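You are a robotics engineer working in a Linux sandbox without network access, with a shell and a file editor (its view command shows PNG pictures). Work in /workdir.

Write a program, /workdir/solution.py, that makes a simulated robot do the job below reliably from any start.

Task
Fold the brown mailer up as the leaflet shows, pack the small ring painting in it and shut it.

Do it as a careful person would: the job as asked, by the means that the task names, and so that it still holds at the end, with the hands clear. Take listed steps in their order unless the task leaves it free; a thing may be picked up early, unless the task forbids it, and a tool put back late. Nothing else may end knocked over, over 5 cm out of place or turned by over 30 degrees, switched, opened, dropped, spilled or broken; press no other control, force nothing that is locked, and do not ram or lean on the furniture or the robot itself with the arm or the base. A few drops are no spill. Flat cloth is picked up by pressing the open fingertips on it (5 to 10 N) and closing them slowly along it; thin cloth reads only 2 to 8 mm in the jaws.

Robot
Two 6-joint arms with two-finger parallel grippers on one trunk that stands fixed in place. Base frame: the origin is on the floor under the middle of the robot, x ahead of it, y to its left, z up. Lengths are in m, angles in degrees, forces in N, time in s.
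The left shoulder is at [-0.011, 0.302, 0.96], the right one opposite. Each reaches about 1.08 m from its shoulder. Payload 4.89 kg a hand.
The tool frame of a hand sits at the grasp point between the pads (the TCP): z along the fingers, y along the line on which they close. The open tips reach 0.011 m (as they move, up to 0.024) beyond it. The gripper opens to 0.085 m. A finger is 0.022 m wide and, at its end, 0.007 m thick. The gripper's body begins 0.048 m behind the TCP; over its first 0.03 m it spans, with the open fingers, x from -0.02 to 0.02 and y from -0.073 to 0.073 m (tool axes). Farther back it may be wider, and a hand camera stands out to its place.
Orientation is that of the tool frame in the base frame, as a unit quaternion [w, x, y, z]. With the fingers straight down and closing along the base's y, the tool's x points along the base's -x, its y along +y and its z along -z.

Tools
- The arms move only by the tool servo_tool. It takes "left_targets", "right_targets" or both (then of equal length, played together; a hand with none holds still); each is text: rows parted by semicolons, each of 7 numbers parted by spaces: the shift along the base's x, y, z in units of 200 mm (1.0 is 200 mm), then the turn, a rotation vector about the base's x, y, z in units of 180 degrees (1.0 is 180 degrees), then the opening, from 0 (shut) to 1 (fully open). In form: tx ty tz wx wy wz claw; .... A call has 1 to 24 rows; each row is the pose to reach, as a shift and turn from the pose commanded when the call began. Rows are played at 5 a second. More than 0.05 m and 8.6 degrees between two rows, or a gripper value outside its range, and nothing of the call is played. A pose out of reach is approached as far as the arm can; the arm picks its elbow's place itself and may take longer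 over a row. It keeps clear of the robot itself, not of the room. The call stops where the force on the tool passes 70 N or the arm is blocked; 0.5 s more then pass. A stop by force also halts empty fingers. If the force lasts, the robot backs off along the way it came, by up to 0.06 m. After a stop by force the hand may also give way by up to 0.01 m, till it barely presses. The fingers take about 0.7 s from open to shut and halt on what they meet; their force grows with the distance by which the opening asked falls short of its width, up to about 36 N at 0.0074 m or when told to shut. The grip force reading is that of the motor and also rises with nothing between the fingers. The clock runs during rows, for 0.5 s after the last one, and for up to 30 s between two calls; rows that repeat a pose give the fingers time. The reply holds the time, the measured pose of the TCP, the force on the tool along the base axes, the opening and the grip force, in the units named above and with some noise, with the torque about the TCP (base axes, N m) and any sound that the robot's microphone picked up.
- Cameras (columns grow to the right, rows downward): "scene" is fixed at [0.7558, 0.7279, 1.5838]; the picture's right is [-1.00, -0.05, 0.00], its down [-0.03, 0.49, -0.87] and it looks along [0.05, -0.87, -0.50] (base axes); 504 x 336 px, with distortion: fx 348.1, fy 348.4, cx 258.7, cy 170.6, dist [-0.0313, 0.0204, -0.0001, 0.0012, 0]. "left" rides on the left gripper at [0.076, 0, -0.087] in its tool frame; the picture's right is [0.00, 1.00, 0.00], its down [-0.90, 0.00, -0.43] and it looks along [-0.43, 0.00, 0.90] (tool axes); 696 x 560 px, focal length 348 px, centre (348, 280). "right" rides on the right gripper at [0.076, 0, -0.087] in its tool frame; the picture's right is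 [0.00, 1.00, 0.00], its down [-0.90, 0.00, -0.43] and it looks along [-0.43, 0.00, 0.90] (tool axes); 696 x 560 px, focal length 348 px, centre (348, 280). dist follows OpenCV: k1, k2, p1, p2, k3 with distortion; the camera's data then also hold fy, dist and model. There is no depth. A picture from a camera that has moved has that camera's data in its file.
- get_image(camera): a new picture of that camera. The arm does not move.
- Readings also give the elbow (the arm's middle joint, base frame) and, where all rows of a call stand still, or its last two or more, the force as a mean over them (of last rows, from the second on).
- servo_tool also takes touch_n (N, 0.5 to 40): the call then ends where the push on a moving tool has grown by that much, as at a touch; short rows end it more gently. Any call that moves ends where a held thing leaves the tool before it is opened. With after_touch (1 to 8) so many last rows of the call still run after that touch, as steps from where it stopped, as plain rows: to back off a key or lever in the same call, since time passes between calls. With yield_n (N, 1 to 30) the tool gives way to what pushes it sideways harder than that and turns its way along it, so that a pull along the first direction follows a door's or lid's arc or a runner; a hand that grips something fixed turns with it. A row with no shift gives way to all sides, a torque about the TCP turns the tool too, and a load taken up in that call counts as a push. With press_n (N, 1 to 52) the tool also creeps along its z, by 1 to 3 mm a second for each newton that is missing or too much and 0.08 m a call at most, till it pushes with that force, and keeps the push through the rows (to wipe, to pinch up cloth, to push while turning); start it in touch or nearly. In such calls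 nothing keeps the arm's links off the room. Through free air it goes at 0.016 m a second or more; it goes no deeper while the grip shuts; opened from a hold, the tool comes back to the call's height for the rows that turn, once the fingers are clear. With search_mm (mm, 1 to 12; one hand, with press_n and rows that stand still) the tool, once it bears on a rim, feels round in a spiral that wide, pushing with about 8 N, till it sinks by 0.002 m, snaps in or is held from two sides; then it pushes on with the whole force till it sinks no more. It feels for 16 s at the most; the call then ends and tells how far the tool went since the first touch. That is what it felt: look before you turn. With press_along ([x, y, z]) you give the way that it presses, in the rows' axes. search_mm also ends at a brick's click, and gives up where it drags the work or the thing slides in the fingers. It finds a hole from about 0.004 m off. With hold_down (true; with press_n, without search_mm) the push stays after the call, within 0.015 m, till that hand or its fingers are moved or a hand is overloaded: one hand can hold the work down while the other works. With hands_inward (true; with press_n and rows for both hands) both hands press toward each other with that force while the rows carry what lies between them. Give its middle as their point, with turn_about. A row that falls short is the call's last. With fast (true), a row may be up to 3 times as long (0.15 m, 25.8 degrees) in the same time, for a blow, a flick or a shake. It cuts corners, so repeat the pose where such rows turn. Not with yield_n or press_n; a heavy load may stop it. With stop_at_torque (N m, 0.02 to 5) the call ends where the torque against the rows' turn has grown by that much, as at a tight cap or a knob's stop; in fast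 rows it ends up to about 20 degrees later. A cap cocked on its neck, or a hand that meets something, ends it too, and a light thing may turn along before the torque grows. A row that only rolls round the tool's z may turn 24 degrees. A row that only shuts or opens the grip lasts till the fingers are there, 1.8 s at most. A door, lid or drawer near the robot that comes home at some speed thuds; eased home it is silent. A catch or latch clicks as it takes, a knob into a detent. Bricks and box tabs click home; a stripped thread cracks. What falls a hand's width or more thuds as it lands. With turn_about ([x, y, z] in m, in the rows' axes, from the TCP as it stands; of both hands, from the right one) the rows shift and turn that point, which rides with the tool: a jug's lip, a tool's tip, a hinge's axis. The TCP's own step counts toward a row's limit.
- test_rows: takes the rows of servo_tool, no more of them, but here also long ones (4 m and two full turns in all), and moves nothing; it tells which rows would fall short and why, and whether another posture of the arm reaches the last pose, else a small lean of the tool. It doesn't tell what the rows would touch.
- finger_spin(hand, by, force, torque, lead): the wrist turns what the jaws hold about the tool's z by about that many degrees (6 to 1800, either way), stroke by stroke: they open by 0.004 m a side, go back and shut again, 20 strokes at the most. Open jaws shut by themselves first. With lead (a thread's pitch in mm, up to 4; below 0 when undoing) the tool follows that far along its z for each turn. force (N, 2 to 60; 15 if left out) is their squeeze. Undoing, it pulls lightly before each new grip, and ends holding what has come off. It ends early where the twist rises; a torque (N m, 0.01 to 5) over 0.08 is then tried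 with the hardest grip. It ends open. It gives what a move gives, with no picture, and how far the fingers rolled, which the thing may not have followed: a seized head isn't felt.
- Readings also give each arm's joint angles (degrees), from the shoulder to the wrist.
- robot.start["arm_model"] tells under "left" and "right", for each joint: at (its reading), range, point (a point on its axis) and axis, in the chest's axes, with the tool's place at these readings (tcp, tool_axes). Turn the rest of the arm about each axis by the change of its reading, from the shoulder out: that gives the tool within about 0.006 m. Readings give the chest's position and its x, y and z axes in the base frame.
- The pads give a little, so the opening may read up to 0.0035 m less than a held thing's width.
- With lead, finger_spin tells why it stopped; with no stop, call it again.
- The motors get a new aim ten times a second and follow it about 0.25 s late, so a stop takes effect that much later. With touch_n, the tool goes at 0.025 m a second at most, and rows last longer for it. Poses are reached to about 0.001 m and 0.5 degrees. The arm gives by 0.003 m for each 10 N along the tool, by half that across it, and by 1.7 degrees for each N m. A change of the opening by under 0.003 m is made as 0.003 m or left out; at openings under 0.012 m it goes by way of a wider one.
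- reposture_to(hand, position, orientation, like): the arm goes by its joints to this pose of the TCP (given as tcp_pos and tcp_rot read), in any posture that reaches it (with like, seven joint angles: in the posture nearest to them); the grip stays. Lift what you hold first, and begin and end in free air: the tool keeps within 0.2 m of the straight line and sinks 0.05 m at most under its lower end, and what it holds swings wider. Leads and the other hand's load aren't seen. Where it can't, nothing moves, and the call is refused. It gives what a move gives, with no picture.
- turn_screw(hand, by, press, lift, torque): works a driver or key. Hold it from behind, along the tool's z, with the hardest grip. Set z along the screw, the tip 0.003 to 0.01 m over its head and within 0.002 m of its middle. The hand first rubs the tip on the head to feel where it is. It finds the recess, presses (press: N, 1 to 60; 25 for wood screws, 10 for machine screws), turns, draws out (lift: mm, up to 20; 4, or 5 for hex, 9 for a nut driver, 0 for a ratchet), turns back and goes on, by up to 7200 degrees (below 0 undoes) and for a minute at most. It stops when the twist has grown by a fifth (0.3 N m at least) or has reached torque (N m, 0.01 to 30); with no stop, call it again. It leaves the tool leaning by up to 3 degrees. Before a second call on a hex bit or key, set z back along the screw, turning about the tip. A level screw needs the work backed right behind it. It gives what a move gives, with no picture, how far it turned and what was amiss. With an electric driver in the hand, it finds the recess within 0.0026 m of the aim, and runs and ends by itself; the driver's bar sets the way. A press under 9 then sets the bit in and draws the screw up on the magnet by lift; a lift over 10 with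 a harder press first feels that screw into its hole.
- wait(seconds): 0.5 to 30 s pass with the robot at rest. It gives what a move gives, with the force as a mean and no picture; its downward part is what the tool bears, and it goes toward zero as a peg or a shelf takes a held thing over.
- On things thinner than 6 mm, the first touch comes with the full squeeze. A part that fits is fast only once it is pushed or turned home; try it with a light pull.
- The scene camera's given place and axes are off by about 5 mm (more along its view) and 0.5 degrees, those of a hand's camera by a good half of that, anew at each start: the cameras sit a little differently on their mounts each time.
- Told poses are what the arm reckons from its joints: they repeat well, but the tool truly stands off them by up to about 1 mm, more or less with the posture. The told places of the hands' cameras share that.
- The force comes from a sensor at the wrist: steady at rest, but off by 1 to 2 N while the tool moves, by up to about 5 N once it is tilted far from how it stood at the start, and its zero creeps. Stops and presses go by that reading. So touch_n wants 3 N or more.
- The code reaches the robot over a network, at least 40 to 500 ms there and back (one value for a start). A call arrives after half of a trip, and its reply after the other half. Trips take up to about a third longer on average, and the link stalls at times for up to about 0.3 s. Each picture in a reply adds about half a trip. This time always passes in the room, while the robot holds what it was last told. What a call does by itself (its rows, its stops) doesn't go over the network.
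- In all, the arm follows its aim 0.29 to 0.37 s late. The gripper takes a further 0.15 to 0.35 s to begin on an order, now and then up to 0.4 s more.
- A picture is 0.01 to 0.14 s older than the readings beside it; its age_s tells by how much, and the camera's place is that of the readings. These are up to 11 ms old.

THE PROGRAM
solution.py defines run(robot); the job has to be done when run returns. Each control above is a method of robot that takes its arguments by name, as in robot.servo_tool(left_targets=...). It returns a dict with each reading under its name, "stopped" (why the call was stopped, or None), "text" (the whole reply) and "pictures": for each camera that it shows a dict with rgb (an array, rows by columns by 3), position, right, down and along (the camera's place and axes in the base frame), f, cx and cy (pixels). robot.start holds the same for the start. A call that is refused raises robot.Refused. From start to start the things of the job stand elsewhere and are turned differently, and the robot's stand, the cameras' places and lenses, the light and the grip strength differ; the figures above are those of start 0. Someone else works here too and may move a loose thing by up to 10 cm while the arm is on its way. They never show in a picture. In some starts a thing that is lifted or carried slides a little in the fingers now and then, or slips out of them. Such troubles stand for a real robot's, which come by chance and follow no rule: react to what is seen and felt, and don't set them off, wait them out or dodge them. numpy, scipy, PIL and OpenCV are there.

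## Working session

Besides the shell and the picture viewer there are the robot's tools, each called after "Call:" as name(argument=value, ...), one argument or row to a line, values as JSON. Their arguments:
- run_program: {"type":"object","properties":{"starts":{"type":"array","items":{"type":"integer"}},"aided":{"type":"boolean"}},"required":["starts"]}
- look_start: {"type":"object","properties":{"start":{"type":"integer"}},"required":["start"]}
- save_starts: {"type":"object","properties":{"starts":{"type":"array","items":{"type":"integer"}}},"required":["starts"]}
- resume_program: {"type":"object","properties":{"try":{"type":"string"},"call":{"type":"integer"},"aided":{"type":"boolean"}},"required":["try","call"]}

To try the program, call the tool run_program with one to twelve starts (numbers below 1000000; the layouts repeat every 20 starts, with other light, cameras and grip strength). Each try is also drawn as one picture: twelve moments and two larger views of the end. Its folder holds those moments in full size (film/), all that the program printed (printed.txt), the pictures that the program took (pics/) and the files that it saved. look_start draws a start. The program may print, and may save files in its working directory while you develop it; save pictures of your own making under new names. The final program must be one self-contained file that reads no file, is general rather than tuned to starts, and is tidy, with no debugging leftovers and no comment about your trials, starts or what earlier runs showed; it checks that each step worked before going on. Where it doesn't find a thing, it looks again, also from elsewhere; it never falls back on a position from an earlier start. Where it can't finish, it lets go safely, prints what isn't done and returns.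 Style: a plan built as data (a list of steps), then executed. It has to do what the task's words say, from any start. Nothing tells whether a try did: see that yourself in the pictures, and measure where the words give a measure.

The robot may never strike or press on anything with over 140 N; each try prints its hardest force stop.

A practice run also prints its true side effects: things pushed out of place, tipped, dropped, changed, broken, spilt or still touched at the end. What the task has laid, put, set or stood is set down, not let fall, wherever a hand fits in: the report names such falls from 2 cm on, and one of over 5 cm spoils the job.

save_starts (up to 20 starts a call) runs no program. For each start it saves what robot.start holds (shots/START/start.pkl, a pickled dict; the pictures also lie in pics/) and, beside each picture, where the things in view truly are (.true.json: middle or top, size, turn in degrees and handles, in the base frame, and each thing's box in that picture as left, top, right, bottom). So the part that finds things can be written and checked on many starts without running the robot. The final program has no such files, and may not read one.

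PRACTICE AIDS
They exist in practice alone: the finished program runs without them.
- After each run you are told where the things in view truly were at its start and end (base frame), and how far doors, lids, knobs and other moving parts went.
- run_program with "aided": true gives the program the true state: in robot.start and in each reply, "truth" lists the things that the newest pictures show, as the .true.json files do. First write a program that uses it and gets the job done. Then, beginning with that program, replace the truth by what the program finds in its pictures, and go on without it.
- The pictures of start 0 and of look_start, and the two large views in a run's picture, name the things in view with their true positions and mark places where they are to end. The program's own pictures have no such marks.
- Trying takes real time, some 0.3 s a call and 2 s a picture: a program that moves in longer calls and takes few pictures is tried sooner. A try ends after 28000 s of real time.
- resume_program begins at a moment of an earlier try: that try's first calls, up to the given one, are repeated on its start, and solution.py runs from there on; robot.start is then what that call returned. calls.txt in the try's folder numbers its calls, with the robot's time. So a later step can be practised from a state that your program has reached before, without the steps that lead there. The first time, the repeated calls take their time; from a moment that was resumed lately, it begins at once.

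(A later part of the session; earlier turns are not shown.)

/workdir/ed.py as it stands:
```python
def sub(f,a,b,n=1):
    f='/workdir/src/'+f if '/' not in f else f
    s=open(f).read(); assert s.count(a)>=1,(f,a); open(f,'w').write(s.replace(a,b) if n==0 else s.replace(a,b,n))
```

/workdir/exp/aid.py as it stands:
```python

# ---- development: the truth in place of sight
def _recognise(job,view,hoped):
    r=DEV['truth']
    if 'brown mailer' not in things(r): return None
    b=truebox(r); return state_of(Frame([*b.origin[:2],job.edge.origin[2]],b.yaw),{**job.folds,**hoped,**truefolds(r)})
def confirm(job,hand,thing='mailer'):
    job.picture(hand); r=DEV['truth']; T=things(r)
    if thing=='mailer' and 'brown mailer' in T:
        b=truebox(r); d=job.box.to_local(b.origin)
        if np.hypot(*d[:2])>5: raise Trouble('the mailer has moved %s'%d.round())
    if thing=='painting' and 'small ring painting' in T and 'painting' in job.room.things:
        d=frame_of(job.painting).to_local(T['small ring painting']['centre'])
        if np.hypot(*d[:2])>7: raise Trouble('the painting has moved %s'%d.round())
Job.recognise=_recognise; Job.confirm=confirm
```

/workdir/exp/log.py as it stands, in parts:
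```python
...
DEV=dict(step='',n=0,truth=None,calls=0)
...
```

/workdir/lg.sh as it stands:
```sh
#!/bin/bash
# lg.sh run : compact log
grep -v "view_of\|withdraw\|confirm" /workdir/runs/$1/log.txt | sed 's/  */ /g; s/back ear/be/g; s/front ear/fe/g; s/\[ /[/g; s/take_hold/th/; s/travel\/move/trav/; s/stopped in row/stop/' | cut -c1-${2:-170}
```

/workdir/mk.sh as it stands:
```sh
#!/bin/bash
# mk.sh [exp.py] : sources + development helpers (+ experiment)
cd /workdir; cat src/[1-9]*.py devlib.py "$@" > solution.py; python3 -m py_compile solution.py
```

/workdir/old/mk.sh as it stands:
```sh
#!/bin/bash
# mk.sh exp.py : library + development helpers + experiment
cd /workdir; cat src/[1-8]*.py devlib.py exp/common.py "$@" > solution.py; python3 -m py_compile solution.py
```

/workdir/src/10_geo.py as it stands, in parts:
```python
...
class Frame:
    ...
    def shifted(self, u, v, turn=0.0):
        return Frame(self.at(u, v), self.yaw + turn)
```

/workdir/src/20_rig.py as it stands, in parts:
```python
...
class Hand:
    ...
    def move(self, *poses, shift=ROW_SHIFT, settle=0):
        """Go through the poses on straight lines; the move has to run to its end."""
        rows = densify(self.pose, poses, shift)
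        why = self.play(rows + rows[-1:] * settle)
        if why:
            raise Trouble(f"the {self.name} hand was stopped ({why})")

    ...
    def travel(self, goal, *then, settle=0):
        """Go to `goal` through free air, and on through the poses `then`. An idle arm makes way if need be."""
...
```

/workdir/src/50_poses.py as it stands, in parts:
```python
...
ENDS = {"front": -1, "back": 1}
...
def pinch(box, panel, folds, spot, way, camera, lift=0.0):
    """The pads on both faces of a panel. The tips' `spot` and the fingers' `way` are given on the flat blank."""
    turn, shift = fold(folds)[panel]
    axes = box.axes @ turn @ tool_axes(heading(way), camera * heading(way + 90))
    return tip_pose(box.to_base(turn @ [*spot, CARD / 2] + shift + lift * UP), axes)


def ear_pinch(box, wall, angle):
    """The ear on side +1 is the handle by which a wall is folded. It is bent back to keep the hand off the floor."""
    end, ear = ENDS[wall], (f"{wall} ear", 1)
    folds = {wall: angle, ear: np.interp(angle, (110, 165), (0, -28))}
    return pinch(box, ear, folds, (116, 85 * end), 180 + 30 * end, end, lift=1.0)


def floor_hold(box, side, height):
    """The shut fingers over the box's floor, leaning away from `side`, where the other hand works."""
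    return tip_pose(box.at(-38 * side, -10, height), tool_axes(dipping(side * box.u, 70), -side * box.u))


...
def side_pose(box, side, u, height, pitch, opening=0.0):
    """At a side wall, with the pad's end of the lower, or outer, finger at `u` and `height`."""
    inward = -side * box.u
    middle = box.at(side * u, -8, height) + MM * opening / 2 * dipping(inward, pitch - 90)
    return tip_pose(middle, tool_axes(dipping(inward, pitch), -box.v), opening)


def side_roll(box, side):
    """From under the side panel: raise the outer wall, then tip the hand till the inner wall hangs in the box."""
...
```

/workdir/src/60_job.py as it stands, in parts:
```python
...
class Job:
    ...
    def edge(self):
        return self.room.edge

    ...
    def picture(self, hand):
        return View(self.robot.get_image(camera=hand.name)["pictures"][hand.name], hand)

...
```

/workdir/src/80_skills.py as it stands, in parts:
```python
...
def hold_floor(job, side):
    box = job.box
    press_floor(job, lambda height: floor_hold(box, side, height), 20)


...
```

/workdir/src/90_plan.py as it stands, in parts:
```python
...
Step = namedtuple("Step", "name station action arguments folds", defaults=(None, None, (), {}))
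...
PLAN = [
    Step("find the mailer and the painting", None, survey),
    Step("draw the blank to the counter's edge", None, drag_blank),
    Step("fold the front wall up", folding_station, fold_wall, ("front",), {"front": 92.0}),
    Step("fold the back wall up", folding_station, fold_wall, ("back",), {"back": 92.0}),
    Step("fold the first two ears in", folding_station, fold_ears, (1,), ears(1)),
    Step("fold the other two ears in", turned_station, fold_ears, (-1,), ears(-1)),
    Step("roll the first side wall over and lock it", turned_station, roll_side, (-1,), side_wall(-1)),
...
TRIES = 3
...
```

```bash
cd /workdir && cat > /tmp/e.py <<'E'
from ed import sub
sub('src/50_poses.py','''    """The ear on side +1 is the handle by which a wall is folded. It is bent back to keep the hand off the floor."""
    end, ear = ENDS[wall], (f"{wall} ear", 1)
    folds = {wall: angle, ear: np.interp(angle, (110, 165), (0, -28))}
    return pinch(box, ear, folds, (116, 85 * end), 180 + 30 * end, end, lift=1.0)
''','''    """The ear on side +1 is the handle by which a wall is folded.

    Past upright, the ear is bent back to keep the hand off the card, and the box is slid
    farther onto the counter so that it cannot tip over the edge.
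    """
    end, ear = ENDS[wall], (f"{wall} ear", 1)
    folds = {wall: angle, ear: np.interp(angle, (110, 165), (0, -28))}
    slid = box.shifted(np.interp(angle, (95, 125), (0, -40)), 0)
    return pinch(slid, ear, folds, (116, 85 * end), 180 + 30 * end, end, lift=1.0)
''')
sub('src/90_plan.py','''    Step("fold the front wall up", folding_station, fold_wall, ("front",), {"front": 92.0}),
    Step("fold the back wall up", folding_station, fold_wall, ("back",), {"back": 92.0}),
''','''    Step("fold the back wall up", folding_station, fold_wall, ("back",), {"back": 92.0}),
    Step("fold the front wall up", folding_station, fold_wall, ("front",), {"front": 92.0}),
''')
E
./py /tmp/e.py; grep STEP runs/062_start2/log.txt; cat > exp/x.py <<'E'
DEV.update(resume=('062_start2',2),stop=8,peek=('fold_wall',),cams=('right',)); TRIES=1
E
./mk.sh exp/log.py exp/aid.py exp/x.py
```

```text
STEP 0 find the mailer and the painting calls 0
STEP 1 draw the blank to the counter's edge calls 8
STEP 2 fold the front wall up calls 19
STEP 3 fold the back wall up calls 56
STEP 4 fold the first two ears in calls 67
STEP 5 fold the other two ears in calls 86
STEP 6 roll the first side wall over and lock it calls 117
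```

Call:
resume_program(
  try="062_start2",
  call=19,
  aided=true,
)

```text
start 2: the program ran to its end; ended at 358 s after 145 calls; force stops 0; side effects: none; picture: runs/066_start2/film.png
truly, at the start (base frame, m): brown mailer middle [0.745, -0.301, 0.913], turned -132.0 degrees; small ring painting middle [0.99, -0.064, 0.967], turned -8.0 degrees; brown mailer inside top [0.748, -0.304, 0.914], turned -132.0 degrees; brown mailer right front ear middle [0.602, -0.329, 0.913], turned to -0.0 degrees (shut 90.0, open 0.0); brown mailer right inner wall middle [0.625, -0.434, 0.913], turned to 0.0 degrees (shut 90.0, open 0.0); brown mailer right wall top middle [0.645, -0.412, 0.913], turned to -0.0 degrees (shut 90.0, open 0.0); brown mailer right outer wall middle [0.665, -0.39, 0.913], turned to -0.0 degrees (shut 90.0, open 0.0)
truly, at the end (base frame, m): brown mailer middle [0.706, -0.203, 0.912], turned -44.0 degrees; small ring painting middle [0.99, -0.064, 0.967], turned -8.0 degrees; brown mailer inside top [0.708, -0.2, 0.914], turned -44.0 degrees; brown mailer left inner wall middle [0.617, -0.116, 0.974], turned to 58.7 degrees (shut 90.0, open 0.0); brown mailer left lid wing middle [0.69, -0.074, 1.026], turned to 0.0 degrees (shut 90.0, open 0.0); brown mailer tuck flap middle [0.772, -0.135, 1.105], turned to 0.0 degrees (shut 90.0, open 0.0); brown mailer left outer wall middle [0.624, -0.123, 0.929], turned to 38.9 degrees (shut 90.0, open 0.0); brown mailer left front ear middle [0.61, -0.164, 0.942], turned to 79.4 degrees (shut 90.0, open 0.0); brown mailer left back ear middle [0.665, -0.108, 0.942], turned to 77.7 degrees (shut 90.0, open 0.0); brown mailer lid middle [0.762, -0.145, 1.024], turned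 to -0.8 degrees (shut 90.0, open 0.0); brown mailer front wall middle [0.66, -0.25, 0.938], turned to 80.7 degrees (shut 90.0, open 0.0); brown mailer back wall middle [0.752, -0.156, 0.939], turned to 80.6 degrees (shut 90.0, open 0.0); brown mailer right lid wing middle [0.835, -0.216, 1.026], turned to 0.1 degrees (shut 90.0, open 0.0); brown mailer right back ear middle [0.801, -0.241, 0.942], turned to 78.8 degrees (shut 90.0, open 0.0); brown mailer right front ear middle [0.746, -0.297, 0.942], turned to 78.7 degrees (shut 90.0, open 0.0); brown mailer right outer wall middle [0.791, -0.287, 0.913], turned to 0.2 degrees (shut 90.0, open 0.0)
truly, parts that move: brown mailer right front ear turns from 90 (shut) to 0 (open) degrees: -0 at the start, -19.8 to 141.4 on the way, 78.7 at the end; brown mailer right inner wall turns from 90 (shut) to 0 (open) degrees: 0 at the start, 0 to 0 on the way, -0 at the end; brown mailer right wall top turns from 90 (shut) to 0 (open) degrees: -0 at the start, -0 to -0 on the way, -0 at the end; brown mailer right outer wall turns from 90 (shut) to 0 (open) degrees: -0 at the start, -0 to 0.9 on the way, 0.2 at the end; brown mailer back wall turns from 90 (shut) to 0 (open) degrees: -0.1 at the start, -0.1 to 146.1 on the way, 80.6 at the end; brown mailer right back ear turns from 90 (shut) to 0 (open) degrees: -0 at the start, -20.5 to 142.3 on the way, 78.8 at the end; brown mailer right lid wing turns from 90 (shut) to 0 (open) degrees: 0 at the start, 0 to 0.1 on the way, 0.1 at the end; brown mailer lid turns from 90 (shut) to 0 (open) degrees: 0 at the start, -0.8 to 0.3 on the way, -0.8 at the end
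roll the first side wall over and lock it: not folded: [('outer', -1), ('top', -1), ('inner', -1)]
Not done: roll the first side wall over and lock it; roll the other side wall over and lock it; stand the painting in the box; lay the painting flat; fold one wing of the lid in; fold the other wing in; fold the flap; shut the lid
```

```bash
cd /workdir && ./lg.sh 066_start2 200 | awk '/fold_wall|box \[|STEP|look|roll_side/' | tail -62
```

```text
STEP 2 fold the back wall up calls 20
 pic 7 right look ([0.696, -0.196, 0.913], 162.0, 0) 
 pic 9 right look ([0.707, -0.207, 0.913], 135.0, 0) 
 box [0. 0.] 0.0 tilt 0 
 box [0. 0.] 0.0 tilt 0 
 44 t86 l fold_wall/th/grip [115.7 85. 2.9] w3.0 [1.5 1. -0.7] 
 box [0. 0.] 0.0 tilt 0 
 46 t92 l fold_wall/move [75.3 48.3 23.7] w3.3 [1.7 1.4 0.8] 
 back 136, R be -13 box [-38.9 -2.4] 1.8 tilt 0 
 48 t98 l fold_wall/move [73.3 42.5 24.7] w10.4 [3.6 6. 8.6] 
 back 146, L be -23, R be -20 box [-40.9 -5.6] 1.0 tilt 1 
 50 t101 l fold_wall/move [115.7 59.5 26.2] w3.0 [1.1 1.6 -0.8] 
 back 92, L be -9, R be -3 box [-5.7 3.1] -1.9 tilt 10 
 52 t104 l fold_wall/grip [115.7 59.6 26.2] w24.8 [1.4 1.4 -0.8] 
 back 84, L be -9, R be -6 box [-5.8 2.7] -2.9 tilt 0 
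 54 t106 l fold_wall/move [217.7 56.5 56. ] w24.8 [1.1 1.1 -0.8] 
 back 84, L be -9, R be -6 box [-5.8 2.7] -2.9 tilt 0 
 pic 11 right look back 84, L be -9, R be -6 ([0.709, -0.213, 0.912], 132.0, 0) 
STEP 3 fold the front wall up calls 57
 back 84, R be -6 box [-0. 0.1] -0.0 tilt 0 
 back 84, R be -6 box [0. 0.] 0.0 tilt 0 
 63 t119 l fold_wall/th/grip [115.8 -84.4 3.1] w3.0 [1.4 2.3 0. ] 
 back 83, R be -6 box [0. 0.] 0.0 tilt 0 
 65 t125 l fold_wall/move [74.7 -48.2 24.5] w3.3 [1. 0.8 0.5] 
 back 80, front 136, L be -9, L fe -2, R be -6, R fe -13 box [-39.7 3.2] -1.0 tilt 1 
 67 t130 l fold_wall/move [73.3 -43.3 25. ] w10.4 [3.5 -3.1 9. ] 
 back 79, front 146, L be -9, L fe -22, R be -6, R fe -20 box [-41.6 5.8] -0.2 tilt 2 
 69 t134 l fold_wall/move [115.9 -58.5 26.2] w3.0 [1.3 1.8 -0.5] 
 back 79, front 91, L fe -9, R be -8, R fe -8 box [-9.7 -9.8] 7.0 tilt 9 
 71 t136 l fold_wall/grip [115.9 -59.3 26.1] w24.8 [1.1 1.5 -0.6] 
 back 78, front 85, L fe -9, R be -8, R fe -8 box [-11. -11.] 7.1 tilt 0 
 73 t138 l fold_wall/move [217.7 -56.9 56.5] w24.8 [0.8 1.5 -0.6] 
 back 78, front 85, L be -9, L fe -9, R be -8, R fe -8 box [-10.9 -11. ] 7.1 tilt 0 
 pic 13 right look back 78, front 85, L fe -9, R be -8, R fe -8 ([0.725, -0.214, 0.912], 139.0, 0) 
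STEP 4 fold the first two ears in calls 76
 pic 15 right look back 78, front 85, L fe -9, R be -8, R fe -8 ([0.707, -0.206, 0.912], 135.0, 0) 
 pic 17 right look back 78, front 82, L fe -9, R be 79, R fe 79 ([0.708, -0.206, 0.912], 135.0, 0) 
STEP 5 fold the other two ears in calls 106
 pic 19 right look back 72, front 81, L be -9, L fe -9, R be 79, R fe 79 ([0.706, -0.204, 0.912], -45.0, 0) 
 pic 21 right look back 76, front 81, L be 78, L fe 79, R be 79, R fe 79 ([0.706, -0.204, 0.912], -45.0, 0) 
STEP 6 roll the first side wall over and lock it calls 137
 145 t315 l roll_side/trav [-229.4 -8.1 -20. ] w0.0 [-2.1 -1.7 0.2] 
 146 t320 l roll_side/move [-77.4 -8.1 52.8] w45.5 [-2.7 1.3 2.2] 
 147 t323 l roll_side/move [-72.9 -8.5 42.2] w48.1 [-0.6 -0.1 6.7] 
 148 t325 l roll_side/move [-73.1 -8.3 25.1] w54.0 [-2.2 -0.2 12.6] 
 149 t329 l roll_side/move [-85.8 -8.5 24. ] w61.4 [21.8 0.6 14. ] 
 150 t332 l roll_side/grip [-82.5 -8.4 29.7] w35.9 [13.1 0.7 16.5] 
 151 t334 l roll_side/move [-87. -8.5 65.8] w0.0 [-0.2 -0.1 1.1] 
 152 t335 l roll_side/touch [-87.3 -8.4 61.8] w0.0 [0.4 -0. 2. ] stop 1 (left: 
 153 t337 l roll_side/press [-85.1 -8.4 60.3] w0.0 [1.4 -0.4 16.5] 
 154 t339 l roll_side/rise/move [-86.8 -8.5 78.3] w0.0 [-0.1 -0.2 0.9] 
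 155 t340 l roll_side/move [-230.7 -7.8 100.2] w0.0 [-0.1 0.1 0. ] 
 157 t343 r roll_side/leave_floor/move [37.2 -10.7 142.2] w0.0 [1.5 -1.6 -0.3] 
 pic 23 right look back 81, front 81, L be 78, L fe 79, L inner 59, L outer 39, L top 24, R be 79, R fe 79 ([0.706, -0.203, 0.912], -44.0, 0) 
```

```bash
cd /workdir && for r in runs/0[0-5]*_start*; do m=$(grep -oh "\(back\|front\) 1[3-9][0-9]" $r/printed.txt 2>/dev/null | sort | uniq | tr '\n' ','); [ -n "$m" ] && echo $r $m; done; for r in 036 037 038 039 040; do echo == $r; grep -v "^$" runs/${r}_start2/printed.txt | cut -c1-170 | head -14; done
```

```text
runs/017_start2 back 131,front 131,
runs/020_start2 front 132,front 138,front 141,
runs/021_start2 back 139,front 139,
runs/025_start2 front 132,front 137,front 138,front 139,
runs/059_start2 back 137,back 140,back 143,back 145,back 148,front 137,front 140,front 143,front 146,front 149,front 150,
== 036
box [ 1.5 94.8  0. ] rel -87.5 R back ear 90, R front ear 90, R inner 107, R outer 90, R top 72 ([0.688, -0.221, 0.912], 137.0, 0)
box [ 1.5 94.8  0. ] rel -87.5 R back ear 90, R front ear 90, R inner 107, R outer 90, R top 72 ([0.688, -0.221, 0.912], 137.0, 0)
Traceback (most recent call last):
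  File "solution.py", line 535, in run
    L.move(P(55,-15,15,0.25)); seebox(w,'left')
    ~~~~~~^^^^^^^^^^^^^^^^^^^
  File "solution.py", line 257, in move
    raise Trouble(f"the {self.name} hand was stopped ({why})")
<run_path>.Trouble: the left hand was stopped (left hand out of reach, approached as far as the arm can: row 1 (row 1: the arm would meet the other arm; short by 0.016 m 
== 037
box [ 1.4 95.   0. ] rel -87.6 back 90, front 92, R back ear 90, R front ear 90, R inner 108, R outer 90, R top 70 ([0.688, -0.221, 0.912], 137.0, 0)
ease       t217 r tip [-74.3  -1.   47.7] w77.3 F [ 0.3 -2.2 15.9] back 90, front 92, R back ear 90, R front ear 90, R inner 108, R outer 90, R top 70 ([0.688, -0.221, 0.
[ 0.2805 -2.2026 15.9   ] [-0.3, -0.4, 3.6]
ease       t218 r tip [-74.4  -1.   47.7] w77.0 F [-0.4  0.1 13.2] back 90, front 92, R back ear 90, R front ear 90, R inner 108, R outer 90, R top 70 ([0.688, -0.221, 0.
[-0.351   0.0824 13.2   ] [-0.3, -0.1, 3.6]
ease       t220 r tip [-74.5   0.   48.4] w79.9 F [-0.7 -0.3 10.9] back 86, front 92, R back ear 90, R front ear 90, R inner 108, R outer 90, R top 70 ([0.688, -0.221, 0.
[-0.7161 -0.2592 10.9   ] [-0.7, -0.3, 3.8]
ease       t222 r tip [-74.4  -0.   48.5] w79.9 F [-1.  -0.2  9.7] back 86, front 92, R back ear 90, R front ear 90, R inner 108, R outer 90, R top 70 ([0.688, -0.221, 0.
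[-0.9988 -0.2498  9.7   ] [-0.8, -0.4, 3.5]
ease       t223 r tip [-74.4   0.   48.6] w79.5 F [-0.7 -0.1  8.1] back 86, front 92, R back ear 90, R front ear 90, R inner 108, R outer 90, R top 70 ([0.688, -0.221, 0.
[-0.7114 -0.1178  8.1   ] [-0.8, 0.0, 3.7]
ease       t224 r tip [-74.4  -0.1  48.9] w79.2 F [-0.6  0.2  5.7] back 86, front 92, R back ear 90, R front ear 90, R inner 108, R outer 90, R top 70 ([0.688, -0.221, 0.
[-0.5607  0.1601  5.7   ] [-0.7, -0.2, 3.6]
ease       t226 r tip [-74.2  -0.5  50.4] w84.4 F [-0.3 -0.4  2.3] back 85, front 92, R back ear 90, R front ear 90, R inner 108, R outer 90, R top 70 ([0.687, -0.223, 0.
== 038
box [ 0.5 96.1  0. ] rel -88.3 back 90, front 92, R back ear 90, R front ear 90, R inner 60, R outer 90, R top 99 ([0.689, -0.221, 0.912], 136.0, 0)
ease       t186 r tip [-73.6  -0.8  47.3] w80.7 F [-1.1 -0.3 13.1] back 87, front 91, R back ear 90, R front ear 90, R inner 61, R outer 89, R top 98 ([0.689, -0.221, 0.9
91.0 87.2
ease       t189 r tip [-73.9  -0.7  48. ] w83.3 F [-1.8 -1.3 11.4] back 87, front 86, R back ear 90, R front ear 89, R inner 61, R outer 89, R top 98 ([0.689, -0.223, 0.9
86.4 87.4
closing    t191 l tip [83.1 -7.3 16.8] w23.3 F [-0.1  0.1  3. ] back 87, front 86, R back ear 89, R front ear 89, R inner 65, R outer 89, R top 95 ([0.689, -0.223, 0.912]
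closing    t192 l tip [83.4 -7.1 16.5] w21.8 F [1.2 0.1 2.6] back 87, front 85, R back ear 90, R front ear 89, R inner 70, R outer 89, R top 91 ([0.689, -0.223, 0.912], 1
closing    t194 l tip [83.4 -7.1 16.5] w21.8 F [2.1 0.1 2.6] back 87, front 85, R back ear 90, R front ear 89, R inner 71, R outer 89, R top 91 ([0.689, -0.223, 0.912], 1
box [ 2.3 97.1  0. ] rel -89.2 back 87, front 85, R back ear 90, R front ear 89, R inner 72, R outer 89, R top 90 ([0.689, -0.223, 0.912], 135.0, 0)
down       t196 l tip [83.4 -7.1 16.5] w21.8 F [ 4.4 -0.9  5.8] back 87, front 85, R back ear 90, R front ear 90, R inner 73, R outer 89, R top 90 ([0.689, -0.223, 0.912]
opened     t198 l tip [83.7 -6.7 17.7] w30.0 F [-0.2  0.   1.3] back 87, front 84, R back ear 89, R front ear 89, R inner 71, R outer 88, R top 86 ([0.689, -0.223, 0.912]
box [ 2.8 96.4  0. ] rel -88.6 back 88, front 82, R back ear 85, R front ear 85, R inner 42, R outer 51, R top 57 ([0.688, -0.223, 0.913], 136.0, 0)
== 039
box [ 0.4 96.3  0. ] rel -88.3 back 90, front 92, R back ear 90, R front ear 90, R inner 38, R outer 90, R top 98 ([0.69, -0.221, 0.912], 136.0, 0)
ease       t182 r tip [-73.3  -0.8  48. ] w77.3 F [-1.5 -1.3 15.8] back 90, front 92, R back ear 90, R front ear 90, R inner 38, R outer 90, R top 98 ([0.69, -0.221, 0.91
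(91.5, 89.5)
ease       t184 r tip [-73.3  -0.7  48.2] w77.0 F [-1.  -0.6 13.6] back 90, front 91, R back ear 90, R front ear 90, R inner 38, R outer 90, R top 98 ([0.69, -0.221, 0.91
(91.4, 89.5)
ease       t186 r tip [-73.5  -0.9  48.6] w77.0 F [-0.9  0.1 10.1] back 89, front 91, R back ear 90, R front ear 90, R inner 38, R outer 90, R top 98 ([0.69, -0.221, 0.91
(91.0, 89.1)
ease       t187 r tip [-73.5  -0.9  48.7] w77.0 F [-1.  0. 10.] back 89, front 91, R back ear 90, R front ear 90, R inner 38, R outer 90, R top 98 ([0.69, -0.221, 0.912],
(91.0, 89.1)
ease       t189 r tip [-73.4  -0.   49. ] w76.2 F [-2.5  0.2  8.8] back 88, front 91, R back ear 90, R front ear 90, R inner 38, R outer 90, R top 98 ([0.69, -0.221, 0.91
(90.9, 88.1)
ease       t190 r tip [-73.4  -0.   49. ] w76.2 F [-2.5  0.2  8.6] back 88, front 91, R back ear 90, R front ear 90, R inner 38, R outer 90, R top 98 ([0.69, -0.221, 0.91
(90.9, 88.1)
ease       t192 r tip [-73.4  -0.   49.3] w76.2 F [-1.3  0.3  8.1] back 88, front 90, R back ear 90, R front ear 90, R inner 38, R outer 90, R top 98 ([0.69, -0.221, 0.91
== 040
box [ 0.4 96.3  0. ] rel -88.3 back 87, front 90, R back ear 90, R front ear 90, R inner 38, R outer 90, R top 98 ([0.69, -0.221, 0.912], 136.0, 0)
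closing    t197 l tip [76.5 -8.  15.5] w36.6 F [1.7 0.4 2.8] back 87, front 90, R back ear 90, R front ear 90, R inner 46, R outer 90, R top 99 ([0.69, -0.221, 0.912], 13
closing    t199 l tip [80.5 -7.7 11.8] w29.2 F [ 2.5 -0.2  5.5] back 87, front 90, R back ear 90, R front ear 90, R inner 56, R outer 90, R top 99 ([0.69, -0.221, 0.912],
closing    t201 l tip [82.2 -8.1 10.4] w25.9 F [-1.1  0.4  5.2] back 87, front 89, R back ear 90, R front ear 90, R inner 61, R outer 89, R top 98 ([0.69, -0.221, 0.912],
closing    t202 l tip [83.7 -7.9 10.4] w23.7 F [-3.  -0.2  4.2] back 87, front 89, R back ear 89, R front ear 90, R inner 71, R outer 89, R top 91 ([0.69, -0.221, 0.912],
closing    t204 l tip [85.9 -7.9 10.8] w20.0 F [-3.3  0.1  3.4] back 86, front 89, R back ear 89, R front ear 90, R inner 85, R outer 89, R top 82 ([0.689, -0.221, 0.912]
closing    t207 l tip [89.2 -7.8 11.1] w13.3 F [-2.7  1.7  5.2] back 86, front 89, R back ear 90, R front ear 90, R inner 105, R outer 90, R top 70 ([0.689, -0.221, 0.912
closing    t210 l tip [90.6 -8.1 10.9] w9.2 F [-0.2  1.6  3.1] back 86, front 89, R back ear 90, R front ear 90, R inner 109, R outer 90, R top 71 ([0.689, -0.221, 0.912]
box [ 0.4 96.   0. ] rel -88.5 back 86, front 89, R back ear 90, R front ear 90, R inner 109, R outer 90, R top 71 ([0.689, -0.221, 0.912], 136.0, 0)
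down       t211 l tip [90.6 -8.1 10.9] w9.2 F [0.3 1.  7. ] back 86, front 89, R back ear 90, R front ear 90, R inner 109, R outer 90, R top 71 ([0.689, -0.221, 0.912], 1
down       t213 l tip [90.5 -8.1 10.9] w9.2 F [ 0.5  1.  10.3] back 86, front 89, R back ear 90, R front ear 90, R inner 109, R outer 90, R top 71 ([0.689, -0.221, 0.912]
opened     t215 l tip [90.6 -8.1 11.7] w30.3 F [-0.6  0.2  0.8] back 86, front 89, R back ear 90, R front ear 90, R inner 102, R outer 90, R top 77 ([0.689, -0.221, 0.913
box [ 0.5 95.8  0. ] rel -88.5 back 86, front 89, R back ear 90, R front ear 90, R inner 102, R outer 90, R top 77 ([0.689, -0.221, 0.913], 136.0, 0)
```

```bash
cd /workdir && ./lg.sh 064_start2 175 | head -50; grep -n "def roll_side" -A26 runs/064_start2/solution.py;  grep -n "def keep\|def ear_hold\|def wall_keep" -A8 runs/064_start2/solution.py
```

```text
STEP 6 roll the first side wall over and lock it calls 118
 119 t276 l travel/mv/move [-248.7 -8.1 2.3] w31.8 [-1.3 -1.4 0. ] 
 121 t279 l th/approach/touch [-188.6 -7.8 1.8] w31.8 [-1.8 -1.5 -0.5] 
 back 71, front 75, L be 78, L fe 79, R be 78, R fe 78 box [0. 0.] 0.0 tilt 0 
 123 t282 l keep_ears/th/grip [-187.5 -8. 1.7] w3.3 [-1.6 -1.4 -0.3] 
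 back 71, front 75, L be 78, L fe 79, R be 78, R fe 78 box [0. 0.] 0.0 tilt 0 
 125 t288 r keep_ears/trav [60.4 7.3 174.5] w85.1 [0.4 -0.8 0. ] 
 back 71, front 75, L be 78, L fe 79, R be 78, R fe 78 box [0. 0.] 0.0 tilt 0 
 127 t290 r keep_ears/trav [93.3 0.1 68.1] w85.1 [0.4 -1. -0.2] 
 back 71, front 75, L be 78, L fe 79, R be 78, R fe 78 box [-0. 0.1] 0.1 tilt 0 
 129 t292 r roll_side/keep_ears/move [93.2 0.1 57.5] w85.1 [0.9 -1.3 2.8] 
 back 71, front 75, L be 78, L fe 79, R be 78, R fe 78 box [-0. 0.1] 0.1 tilt 0 
 131 t294 r roll_side/keep_ears/move [90.7 0.1 55.2] w77.7 [1.9 -0.3 5.3] 
 back 77, front 80, L be 78, L fe 79, R be 82, R fe 82 box [-0. 0.1] 0.1 tilt 0 
 133 t296 r roll_side/keep_ears/move [85.8 0.5 51.5] w67.7 [2.3 -1. 5.4] 
 back 85, front 87, L fe 79, R be 91, R fe 90 box [-0. 0.1] 0.1 tilt 0 
 135 t298 r roll_side/keep_ears/move [81.8 0.8 49.3] w58.1 [2.3 -1.1 6.2] 
 back 88, front 92, L fe 79, lid -3, R be 97, R fe 97 box [-0.1 -0.1] 0.2 tilt 0 
 137 t302 r roll_side/keep_ears/press [81.7 -0.6 48.3] w59.6 [0.6 -3.9 15.9] 
 back 90, front 92, L fe 79, lid -5, R be 97, R fe 96 box [-0.1 -0.1] 0.2 tilt 0 
 139 t304 l keep_ears/let_go/grip [-188.9 -8.3 2.6] w31.8 [-1.3 -1.2 -0.2] 
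 back 91, front 92, L fe 79, lid -6, R be 97, R fe 96 box [-0.1 -0.1] 0.2 tilt 0 
 141 t306 l let_go/mv/move [-232.8 -8.3 1.6] w31.8 [-1.7 -1.4 -0.3] 
 back 91, front 92, L fe 79, lid -6, R be 97, R fe 96 box [-0.1 -0.1] 0.2 tilt 0 
 143 t308 l travel/mv/move [-229.5 -8.3 -20.3] w0.0 [-1.6 -1.4 -0.2] 
 back 91, front 92, L fe 79, lid -6, R be 97, R fe 96 box [-0.1 -0.1] 0.2 tilt 0 
 145 t310 l roll_side/mv/move [-177.8 -8.2 20.4] w0.0 [-3.5 -1.5 -1.2] 
 back 91, front 91, L fe 80, L inner 7, L outer 7, L top 9, lid -6, R be 97, R fe 96, R outer 2 box [0.1 0.2] 0.2 tilt 2 
 147 t313 l roll_side/mv/move [-132.9 -7.4 47.3] w0.0 [-5.5 -1. 0.2] 
 back 89, front 92, L be 83, L fe 88, L outer 32, L top 3, lid -2, R be 98, R fe 104, R outer 6 box [1.3 0.8] 0.3 tilt 6 
 149 t315 l roll_side/mv/move [-95.3 -8. 41.9] w0.0 [-5.9 -1.5 0.2] 
 back 90, front 92, L be 89, L fe 89, L outer 78, lid -3, R be 97, R fe 104, R outer 6 box [1.3 0.8] 0.3 tilt 6 
 151 t317 l roll_side/mv/move [-91.7 -8. 60. ] w44.8 [-3.1 -2. -0.7] 
 back 92, front 92, L be 90, L fe 90, L outer 87, R be 98, R fe 98, R outer 6 box [1.1 1.8] 0.2 tilt 7 
 153 t320 l roll_side/mv/move [-80.5 -7.6 55.4] w44.8 [-1.3 -0.9 -0.4] stop 4 (righ: 
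 back 77, front 80, L be 78, L fe 79, L outer 44, R be 79, R fe 78 box [114.9 12.4] 2.4 tilt 0 
 155 t322 l roll_side/mv/move [-81.7 -8.2 56.3] w44.8 [-1.3 -1.1 -0.2] 
 back 77, front 80, L be 78, L fe 79, L outer 44, R be 79, R fe 78 box [114.9 12.4] 2.4 tilt 0 
 157 t324 l roll_side/mv/move [-74.8 -8.5 47.2] w44.8 [-0.7 -0.3 -0.2] 
 back 77, front 80, L be 78, L fe 79, L outer 46, R be 79, R fe 78 box [118.7 12.5] 3.2 tilt 0 
 159 t326 l roll_side/mv/move [-73.3 -8.5 38.7] w44.8 [-0.4 0.1 1. ] 
 back 75, front 80, L be 78, L fe 79, L outer 42, R be 79, R fe 78 box [139.1 15.5] 4.5 tilt 0 
 161 t328 l roll_side/mv/move [-73.3 -8.3 17.6] w44.8 [-0. 0.1 1.7] 
 back 75, front 80, L be 78, L fe 79, L outer 30, R be 79, R fe 78 box [156.2 18.8] 5.2 tilt 0 
 163 t329 r roll_side/roll_side/move [81.1 0.3 23.6] w56.2 [0.6 -1.2 -0.2] 
 back 75, front 80, L be 78, L fe 79, L outer 30, R be 79, R fe 78 box [156.2 18.8] 5.2 tilt 0 
 165 t334 l roll_side/mv/move [-93. -8.2 10.4] w5.2 [0. -0.2 0.7] 
 back 75, front 80, L be 78, L fe 79, L outer 33, R be 79, R fe 78 box [156.2 18.8] 5.2 tilt 0 
 167 t337 l roll_side/roll_side/grip [-93. -8.2 11.1] w30.0 [-0. -0.3 0.7] 
 back 75, front 80, L be 78, L fe 79, L outer 33, R be 79, R fe 78 box [156.2 18.8] 5.2 tilt 0 
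1377:def roll_side(job, side):
1378-    """The left hand raises the side wall, rolls it over the ears and presses its tabs into the floor."""
1379-    hand, box = job.left, job.box
1380-    first = job.folds.get(("inner", -side), 0) < 45
1381-    (keep_ears if first else hold_floor)(job, side)
1382-    ready, *roll = side_roll(box, side)
1383-    hand.travel(ready, settle=3)
1384-    hand.move(*roll)
1385-    hand.move(side_pose(box, side, 95, 17, 90, 45), shift=0.008)
1386-    if first:
1387-        job.right.move(job.right.measured(job.right.pose[2]))
1388-    hand.sounds = ""
1389-    hand.move(*side_squeeze(box, side), settle=1)
1390-    hand.grip(30)
1391-    hand.move(side_pose(box, side, 105, 70, 90, 30), side_pose(box, side, 87, 66, 90), settle=3)
1392-    hand.touch(side_pose(box, side, 87, 50, 90), 5)
1393-    hand.press(22)
1394-    hand.rise(30)
1395-    hand.move(side_pose(box, side, 230, 100, 70))
1396-    if first:
1397-        job.right.move(opened(moved(job.right.pose, 0.012 * UP), 80))
1398-    leave_floor(job)
1399-
1400-
1401-def painting_pick(job):
1402-    """The hand, tilt and pose with which the painting is best taken from its holder."""
1403-    frame = frame_of(job.painting)
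--
1720:def roll_side(job,side,_r=roll_side):
1721-    h=job.left; m=h.move
1722-    def mv(*p,**k):
1723-        if len(p)>20:
1724-            for i in range(0,len(p),4): m(*p[i:i+4],**k)
1725-        else: m(*p,**k)
1726-    h.move=mv; _r(job,side); del h.move
1727-PLAN[6]=PLAN[6]._replace(action=roll_side)
1363:def keep_ears(job, side):
1364-    """With the box held by the near side panel, the right hand bears on the far ears and draws the walls upright."""
1365-    hand, box = job.right, job.box
1366-    take_hold(job, job.left, pinch(box, "base", {}, (188 * side, -8), 90 + 90 * side, side, lift=0.5), 32, 60)
1367-    u, height, opening = KEEP_DRAW[0]
1368-    hand.travel(ear_keep(box, -side, u, height + 70, opening), ear_keep(box, -side, u, height + 12, opening))
1369-    for stage in KEEP_DRAW:
1370-        hand.move(ear_keep(box, -side, *stage), shift=0.006, settle=1)
1371-    hand.press(18, hold=True)
--
1637:def keep_state(job):
1638-    return dict(box=job.box,folds=dict(job.folds),painting=job.painting,packed=job.packed,edge=job.room.edge,things=dict(job.room.things),ground=job.ground,stations=dict(job.stations),felt=job.height_felt)
1639-def plain(x):
1640-    if isinstance(x,Frame): return ('Frame',x.origin,x.yaw)
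1641-    if isinstance(x,Ground): return ('Ground',x.edge.origin,x.edge.yaw,x.gaps)
1642-    if isinstance(x,dict): return {k:plain(v) for k,v in x.items()}
1643-    return x
1644-def unplain(x):
1645-    if isinstance(x,tuple) and x and isinstance(x[0],str) and x[0]=='Frame': return Frame(*x[1:])
```

```bash
cd /workdir && cat > exp/x.py <<'E'
DEV.update(resume=('066_start2',6),stop=7,peek=('mv',),cams=('right',)); TRIES=1
def roll_side(job,side):
    hand,box=job.left,job.box
    hold_floor(job, side)
    ready, *roll = side_roll(box, side)
    hand.travel(ready, settle=3)
    hand.move(*roll[:12])
    def mv(*p,**k): hand.move(*p,**k)
    mv(*roll[12:15])
    for i in range(15,len(roll),2): mv(*roll[i:i+2]); job.picture(job.right)
    for z in (30,24,17): mv(side_pose(box, side, 95, z, 90, 45), shift=0.008)
    job.picture(job.right); job.picture(job.left)
    raise SystemExit
PLAN[6]=PLAN[6]._replace(action=roll_side)
E
./mk.sh exp/log.py exp/aid.py exp/x.py
```

```text
(no output)
```

Call:
resume_program(
  try="066_start2",
  call=137,
  aided=true,
)

```text
start 2: the program ran to its end; ended at 342 s after 38 calls; force stops 0; side effects: art box is still touched; art box left side is still touched; art box left inner is still touched; picture: runs/067_start2/film.png
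truly, at the start (base frame, m): brown mailer middle [0.745, -0.301, 0.913], turned -132.0 degrees; small ring painting middle [0.99, -0.064, 0.967], turned -8.0 degrees; brown mailer inside top [0.748, -0.304, 0.914], turned -132.0 degrees; brown mailer right front ear middle [0.602, -0.329, 0.913], turned to -0.0 degrees (shut 90.0, open 0.0); brown mailer right inner wall middle [0.625, -0.434, 0.913], turned to 0.0 degrees (shut 90.0, open 0.0); brown mailer right wall top middle [0.645, -0.412, 0.913], turned to -0.0 degrees (shut 90.0, open 0.0); brown mailer right outer wall middle [0.665, -0.39, 0.913], turned to -0.0 degrees (shut 90.0, open 0.0)
truly, at the end (base frame, m): brown mailer middle [0.707, -0.204, 0.912], turned -45.0 degrees; brown mailer inside top [0.71, -0.201, 0.914], turned -45.0 degrees; brown mailer left inner wall middle [0.655, -0.153, 0.95], turned to 98.9 degrees (shut 90.0, open 0.0); brown mailer left outer wall middle [0.64, -0.139, 0.939], turned to 89.7 degrees (shut 90.0, open 0.0); brown mailer left wall top middle [0.642, -0.14, 0.968], turned to 42.8 degrees (shut 90.0, open 0.0); brown mailer left front ear middle [0.615, -0.17, 0.942], turned to 91.3 degrees (shut 90.0, open 0.0); brown mailer right front ear middle [0.746, -0.3, 0.942], turned to 78.7 degrees (shut 90.0, open 0.0); brown mailer right back ear middle [0.803, -0.242, 0.943], turned to 78.8 degrees (shut 90.0, open 0.0); brown mailer front wall middle [0.66, -0.252, 0.938], turned to 79.1 degrees (shut 90.0, open 0.0); brown mailer right outer wall middle [0.792, -0.289, 0.913], turned to 0.2 degrees (shut 90.0, open 0.0); brown mailer back wall middle [0.754, -0.157, 0.939], turned to 78.3 degrees (shut 90.0, open 0.0); brown mailer left lid wing middle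 [0.695, -0.072, 1.025], turned to 0.0 degrees (shut 90.0, open 0.0); brown mailer lid middle [0.767, -0.144, 1.023], turned to -0.8 degrees (shut 90.0, open 0.0); brown mailer tuck flap middle [0.779, -0.131, 1.104], turned to 0.0 degrees (shut 90.0, open 0.0); wide side unit top drawer middle [1.012, -0.094, 0.751], slid to 0.0 (shut 0.0, open 0.4); leaflet middle [1.171, -0.212, 1.044], turned -131.0 degrees
truly, parts that move: brown mailer right front ear turns from 90 (shut) to 0 (open) degrees: -0 at the start, -19.8 to 141.4 on the way, 78.7 at the end; brown mailer right inner wall turns from 90 (shut) to 0 (open) degrees: 0 at the start, 0 to 0 on the way, -0 at the end; brown mailer right wall top turns from 90 (shut) to 0 (open) degrees: -0 at the start, -0 to -0 on the way, -0 at the end; brown mailer right outer wall turns from 90 (shut) to 0 (open) degrees: -0 at the start, -0 to 0.9 on the way, 0.2 at the end; brown mailer front wall turns from 90 (shut) to 0 (open) degrees: 0.1 at the start, -0.2 to 146 on the way, 79.1 at the end; brown mailer back wall turns from 90 (shut) to 0 (open) degrees: -0 at the start, -0 to 146.1 on the way, 78.3 at the end; brown mailer left outer wall turns from 90 (shut) to 0 (open) degrees: 0.1 at the start, -0.1 to 94.2 on the way, 89.7 at the end; brown mailer left front ear turns from 90 (shut) to 0 (open) degrees: 0.1 at the start, -22.1 to 142.4 on the way, 91.3 at the end
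```

```bash
cd /workdir && ./lg.sh 067_start2 200 | tail -32 | grep -v " pic "; ls runs/067_start2/*.pkl | tr '\n' ' '; cat pv.py
```

```text
 144 t311 r hold_floor/press_floor/touch [37.5 -10.9 6.4] w0.0 [1.3 -1.1 1.7] stop 1 (righ: 
 145 t313 r hold_floor/press_floor/press [37.5 -10.9 5.9] w0.0 [-0.6 -3.2 16.3] 
 146 t316 l roll_side/trav [-229.4 -8.3 -20.3] w0.0 [-1.9 -1.7 0.4] 
 147 t319 l roll_side/move [-95. -8.1 41.2] w0.0 [-4.1 -1. 0.8] 
 148 t321 l roll_side/mv/move [-95.3 -8.5 60. ] w45.1 [-3.3 -1.7 -0.9] 
 back 76, front 80, L be 89, L fe 89, L inner 2, L outer 88, L top 3, R be 79, R fe 79 box [0.2 0.2] -0.0 tilt 0 
 150 t323 l roll_side/mv/move [-89.8 -8.1 59.9] w45.5 [-4. -0.1 1.6] 
 back 76, front 79, L be 98, L fe 100, L inner 7, L outer 92, L top 10, R be 79, R fe 79 box [0.2 0.2] -0.0 tilt 0 
 153 t325 l roll_side/mv/move [-85. -8.3 57.7] w45.1 [-5. 0.1 0.7] 
 back 76, front 79, L be 107, L fe 114, L inner 12, L outer 94, L top 24, R be 79, R fe 79 box [0.2 0.2] -0.0 tilt 0 
 156 t327 l roll_side/mv/move [-80.2 -8.2 55.1] w45.5 [-4. 0.1 2. ] 
 back 76, front 79, L be 108, L fe 115, L inner 12, L outer 94, L top 46, R be 79, R fe 79 box [0.2 0.2] -0.0 tilt 0 
 159 t329 l roll_side/mv/move [-75.7 -8.2 52.5] w46.6 [-2.6 0.2 4.6] 
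 back 76, front 79, L be 107, L fe 115, L inner 16, L outer 94, L top 59, R be 79, R fe 79 box [0.4 0.3] 0.0 tilt 0 
 162 t332 l roll_side/mv/move [-73.2 -8.3 48.7] w48.5 [0.3 -1.1 7.3] 
 back 76, front 79, L fe 106, L inner 40, L outer 93, L top 54, R be 79, R fe 79 box [0.4 0.3] 0.0 tilt 0 
 165 t335 l roll_side/mv/move [-73. -8.3 42.1] w48.8 [-0.4 0.5 6.3] 
 back 76, front 79, L fe 93, L inner 66, L outer 90, L top 45, R be 79, R fe 79 box [0.4 0.3] 0.0 tilt 0 
 168 t337 l roll_side/mv/move [-72.8 -8.2 34.6] w49.6 [-0.6 0.8 8.5] 
 back 77, front 79, L fe 94, L inner 79, L outer 91, L top 44, R be 79, R fe 79 box [0.4 0.3] 0.0 tilt 0 
 170 t338 l roll_side/mv/move [-73. -8.4 29.7] w50.7 [-1. 0.7 9.6] 
 back 77, front 79, L fe 92, L inner 85, L outer 90, L top 44, R be 79, R fe 79 box [0.4 0.3] 0.0 tilt 0 
 172 t340 l roll_side/mv/move [-73.8 -8.5 23.1] w51.1 [-2.8 0.7 9.4] 
 back 78, front 79, L fe 91, L inner 97, L outer 90, L top 42, R be 79, R fe 79 box [0.4 0.3] 0.0 tilt 0 
runs/067_start2/p022.pkl runs/067_start2/p023.pkl runs/067_start2/p024.pkl runs/067_start2/p025.pkl runs/067_start2/p026.pkl runs/067_start2/p027.pkl runs/067_start2/p028.pkl runs/067_start2/p029.pkl runs/067_start2/p030.pkl runs/067_start2/step06.pkl import sys,pickle,cv2,numpy as np
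run=sys.argv[1]; ims=[]
for n in sys.argv[2:]:
    e=pickle.load(open(f'/workdir/runs/{run}/p{int(n):03d}.pkl','rb')); rgb=e['pic']['rgb']
    im=np.clip(rgb[...,::-1]*min(2.2,200/np.percentile(rgb,95)),0,255).astype(np.uint8).copy(); cv2.putText(im,f"{n} {e['hand']} {e['tag']}",(5,25),0,0.8,(0,255,255),2); ims.append(im)
cols=min(3,len(ims)); sc=1 if len(ims)<3 else 0.62
ims=[cv2.resize(a,None,fx=sc,fy=sc,interpolation=cv2.INTER_AREA) for a in ims]
while len(ims)%cols: ims.append(ims[0]*0)
cv2.imwrite('/workdir/v/p.png',np.vstack([np.hstack(ims[i:i+cols]) for i in range(0,len(ims),cols)]))
```

```bash
cd /workdir && ./py pv.py 067_start2 26 29
```

```text
(no output)
```

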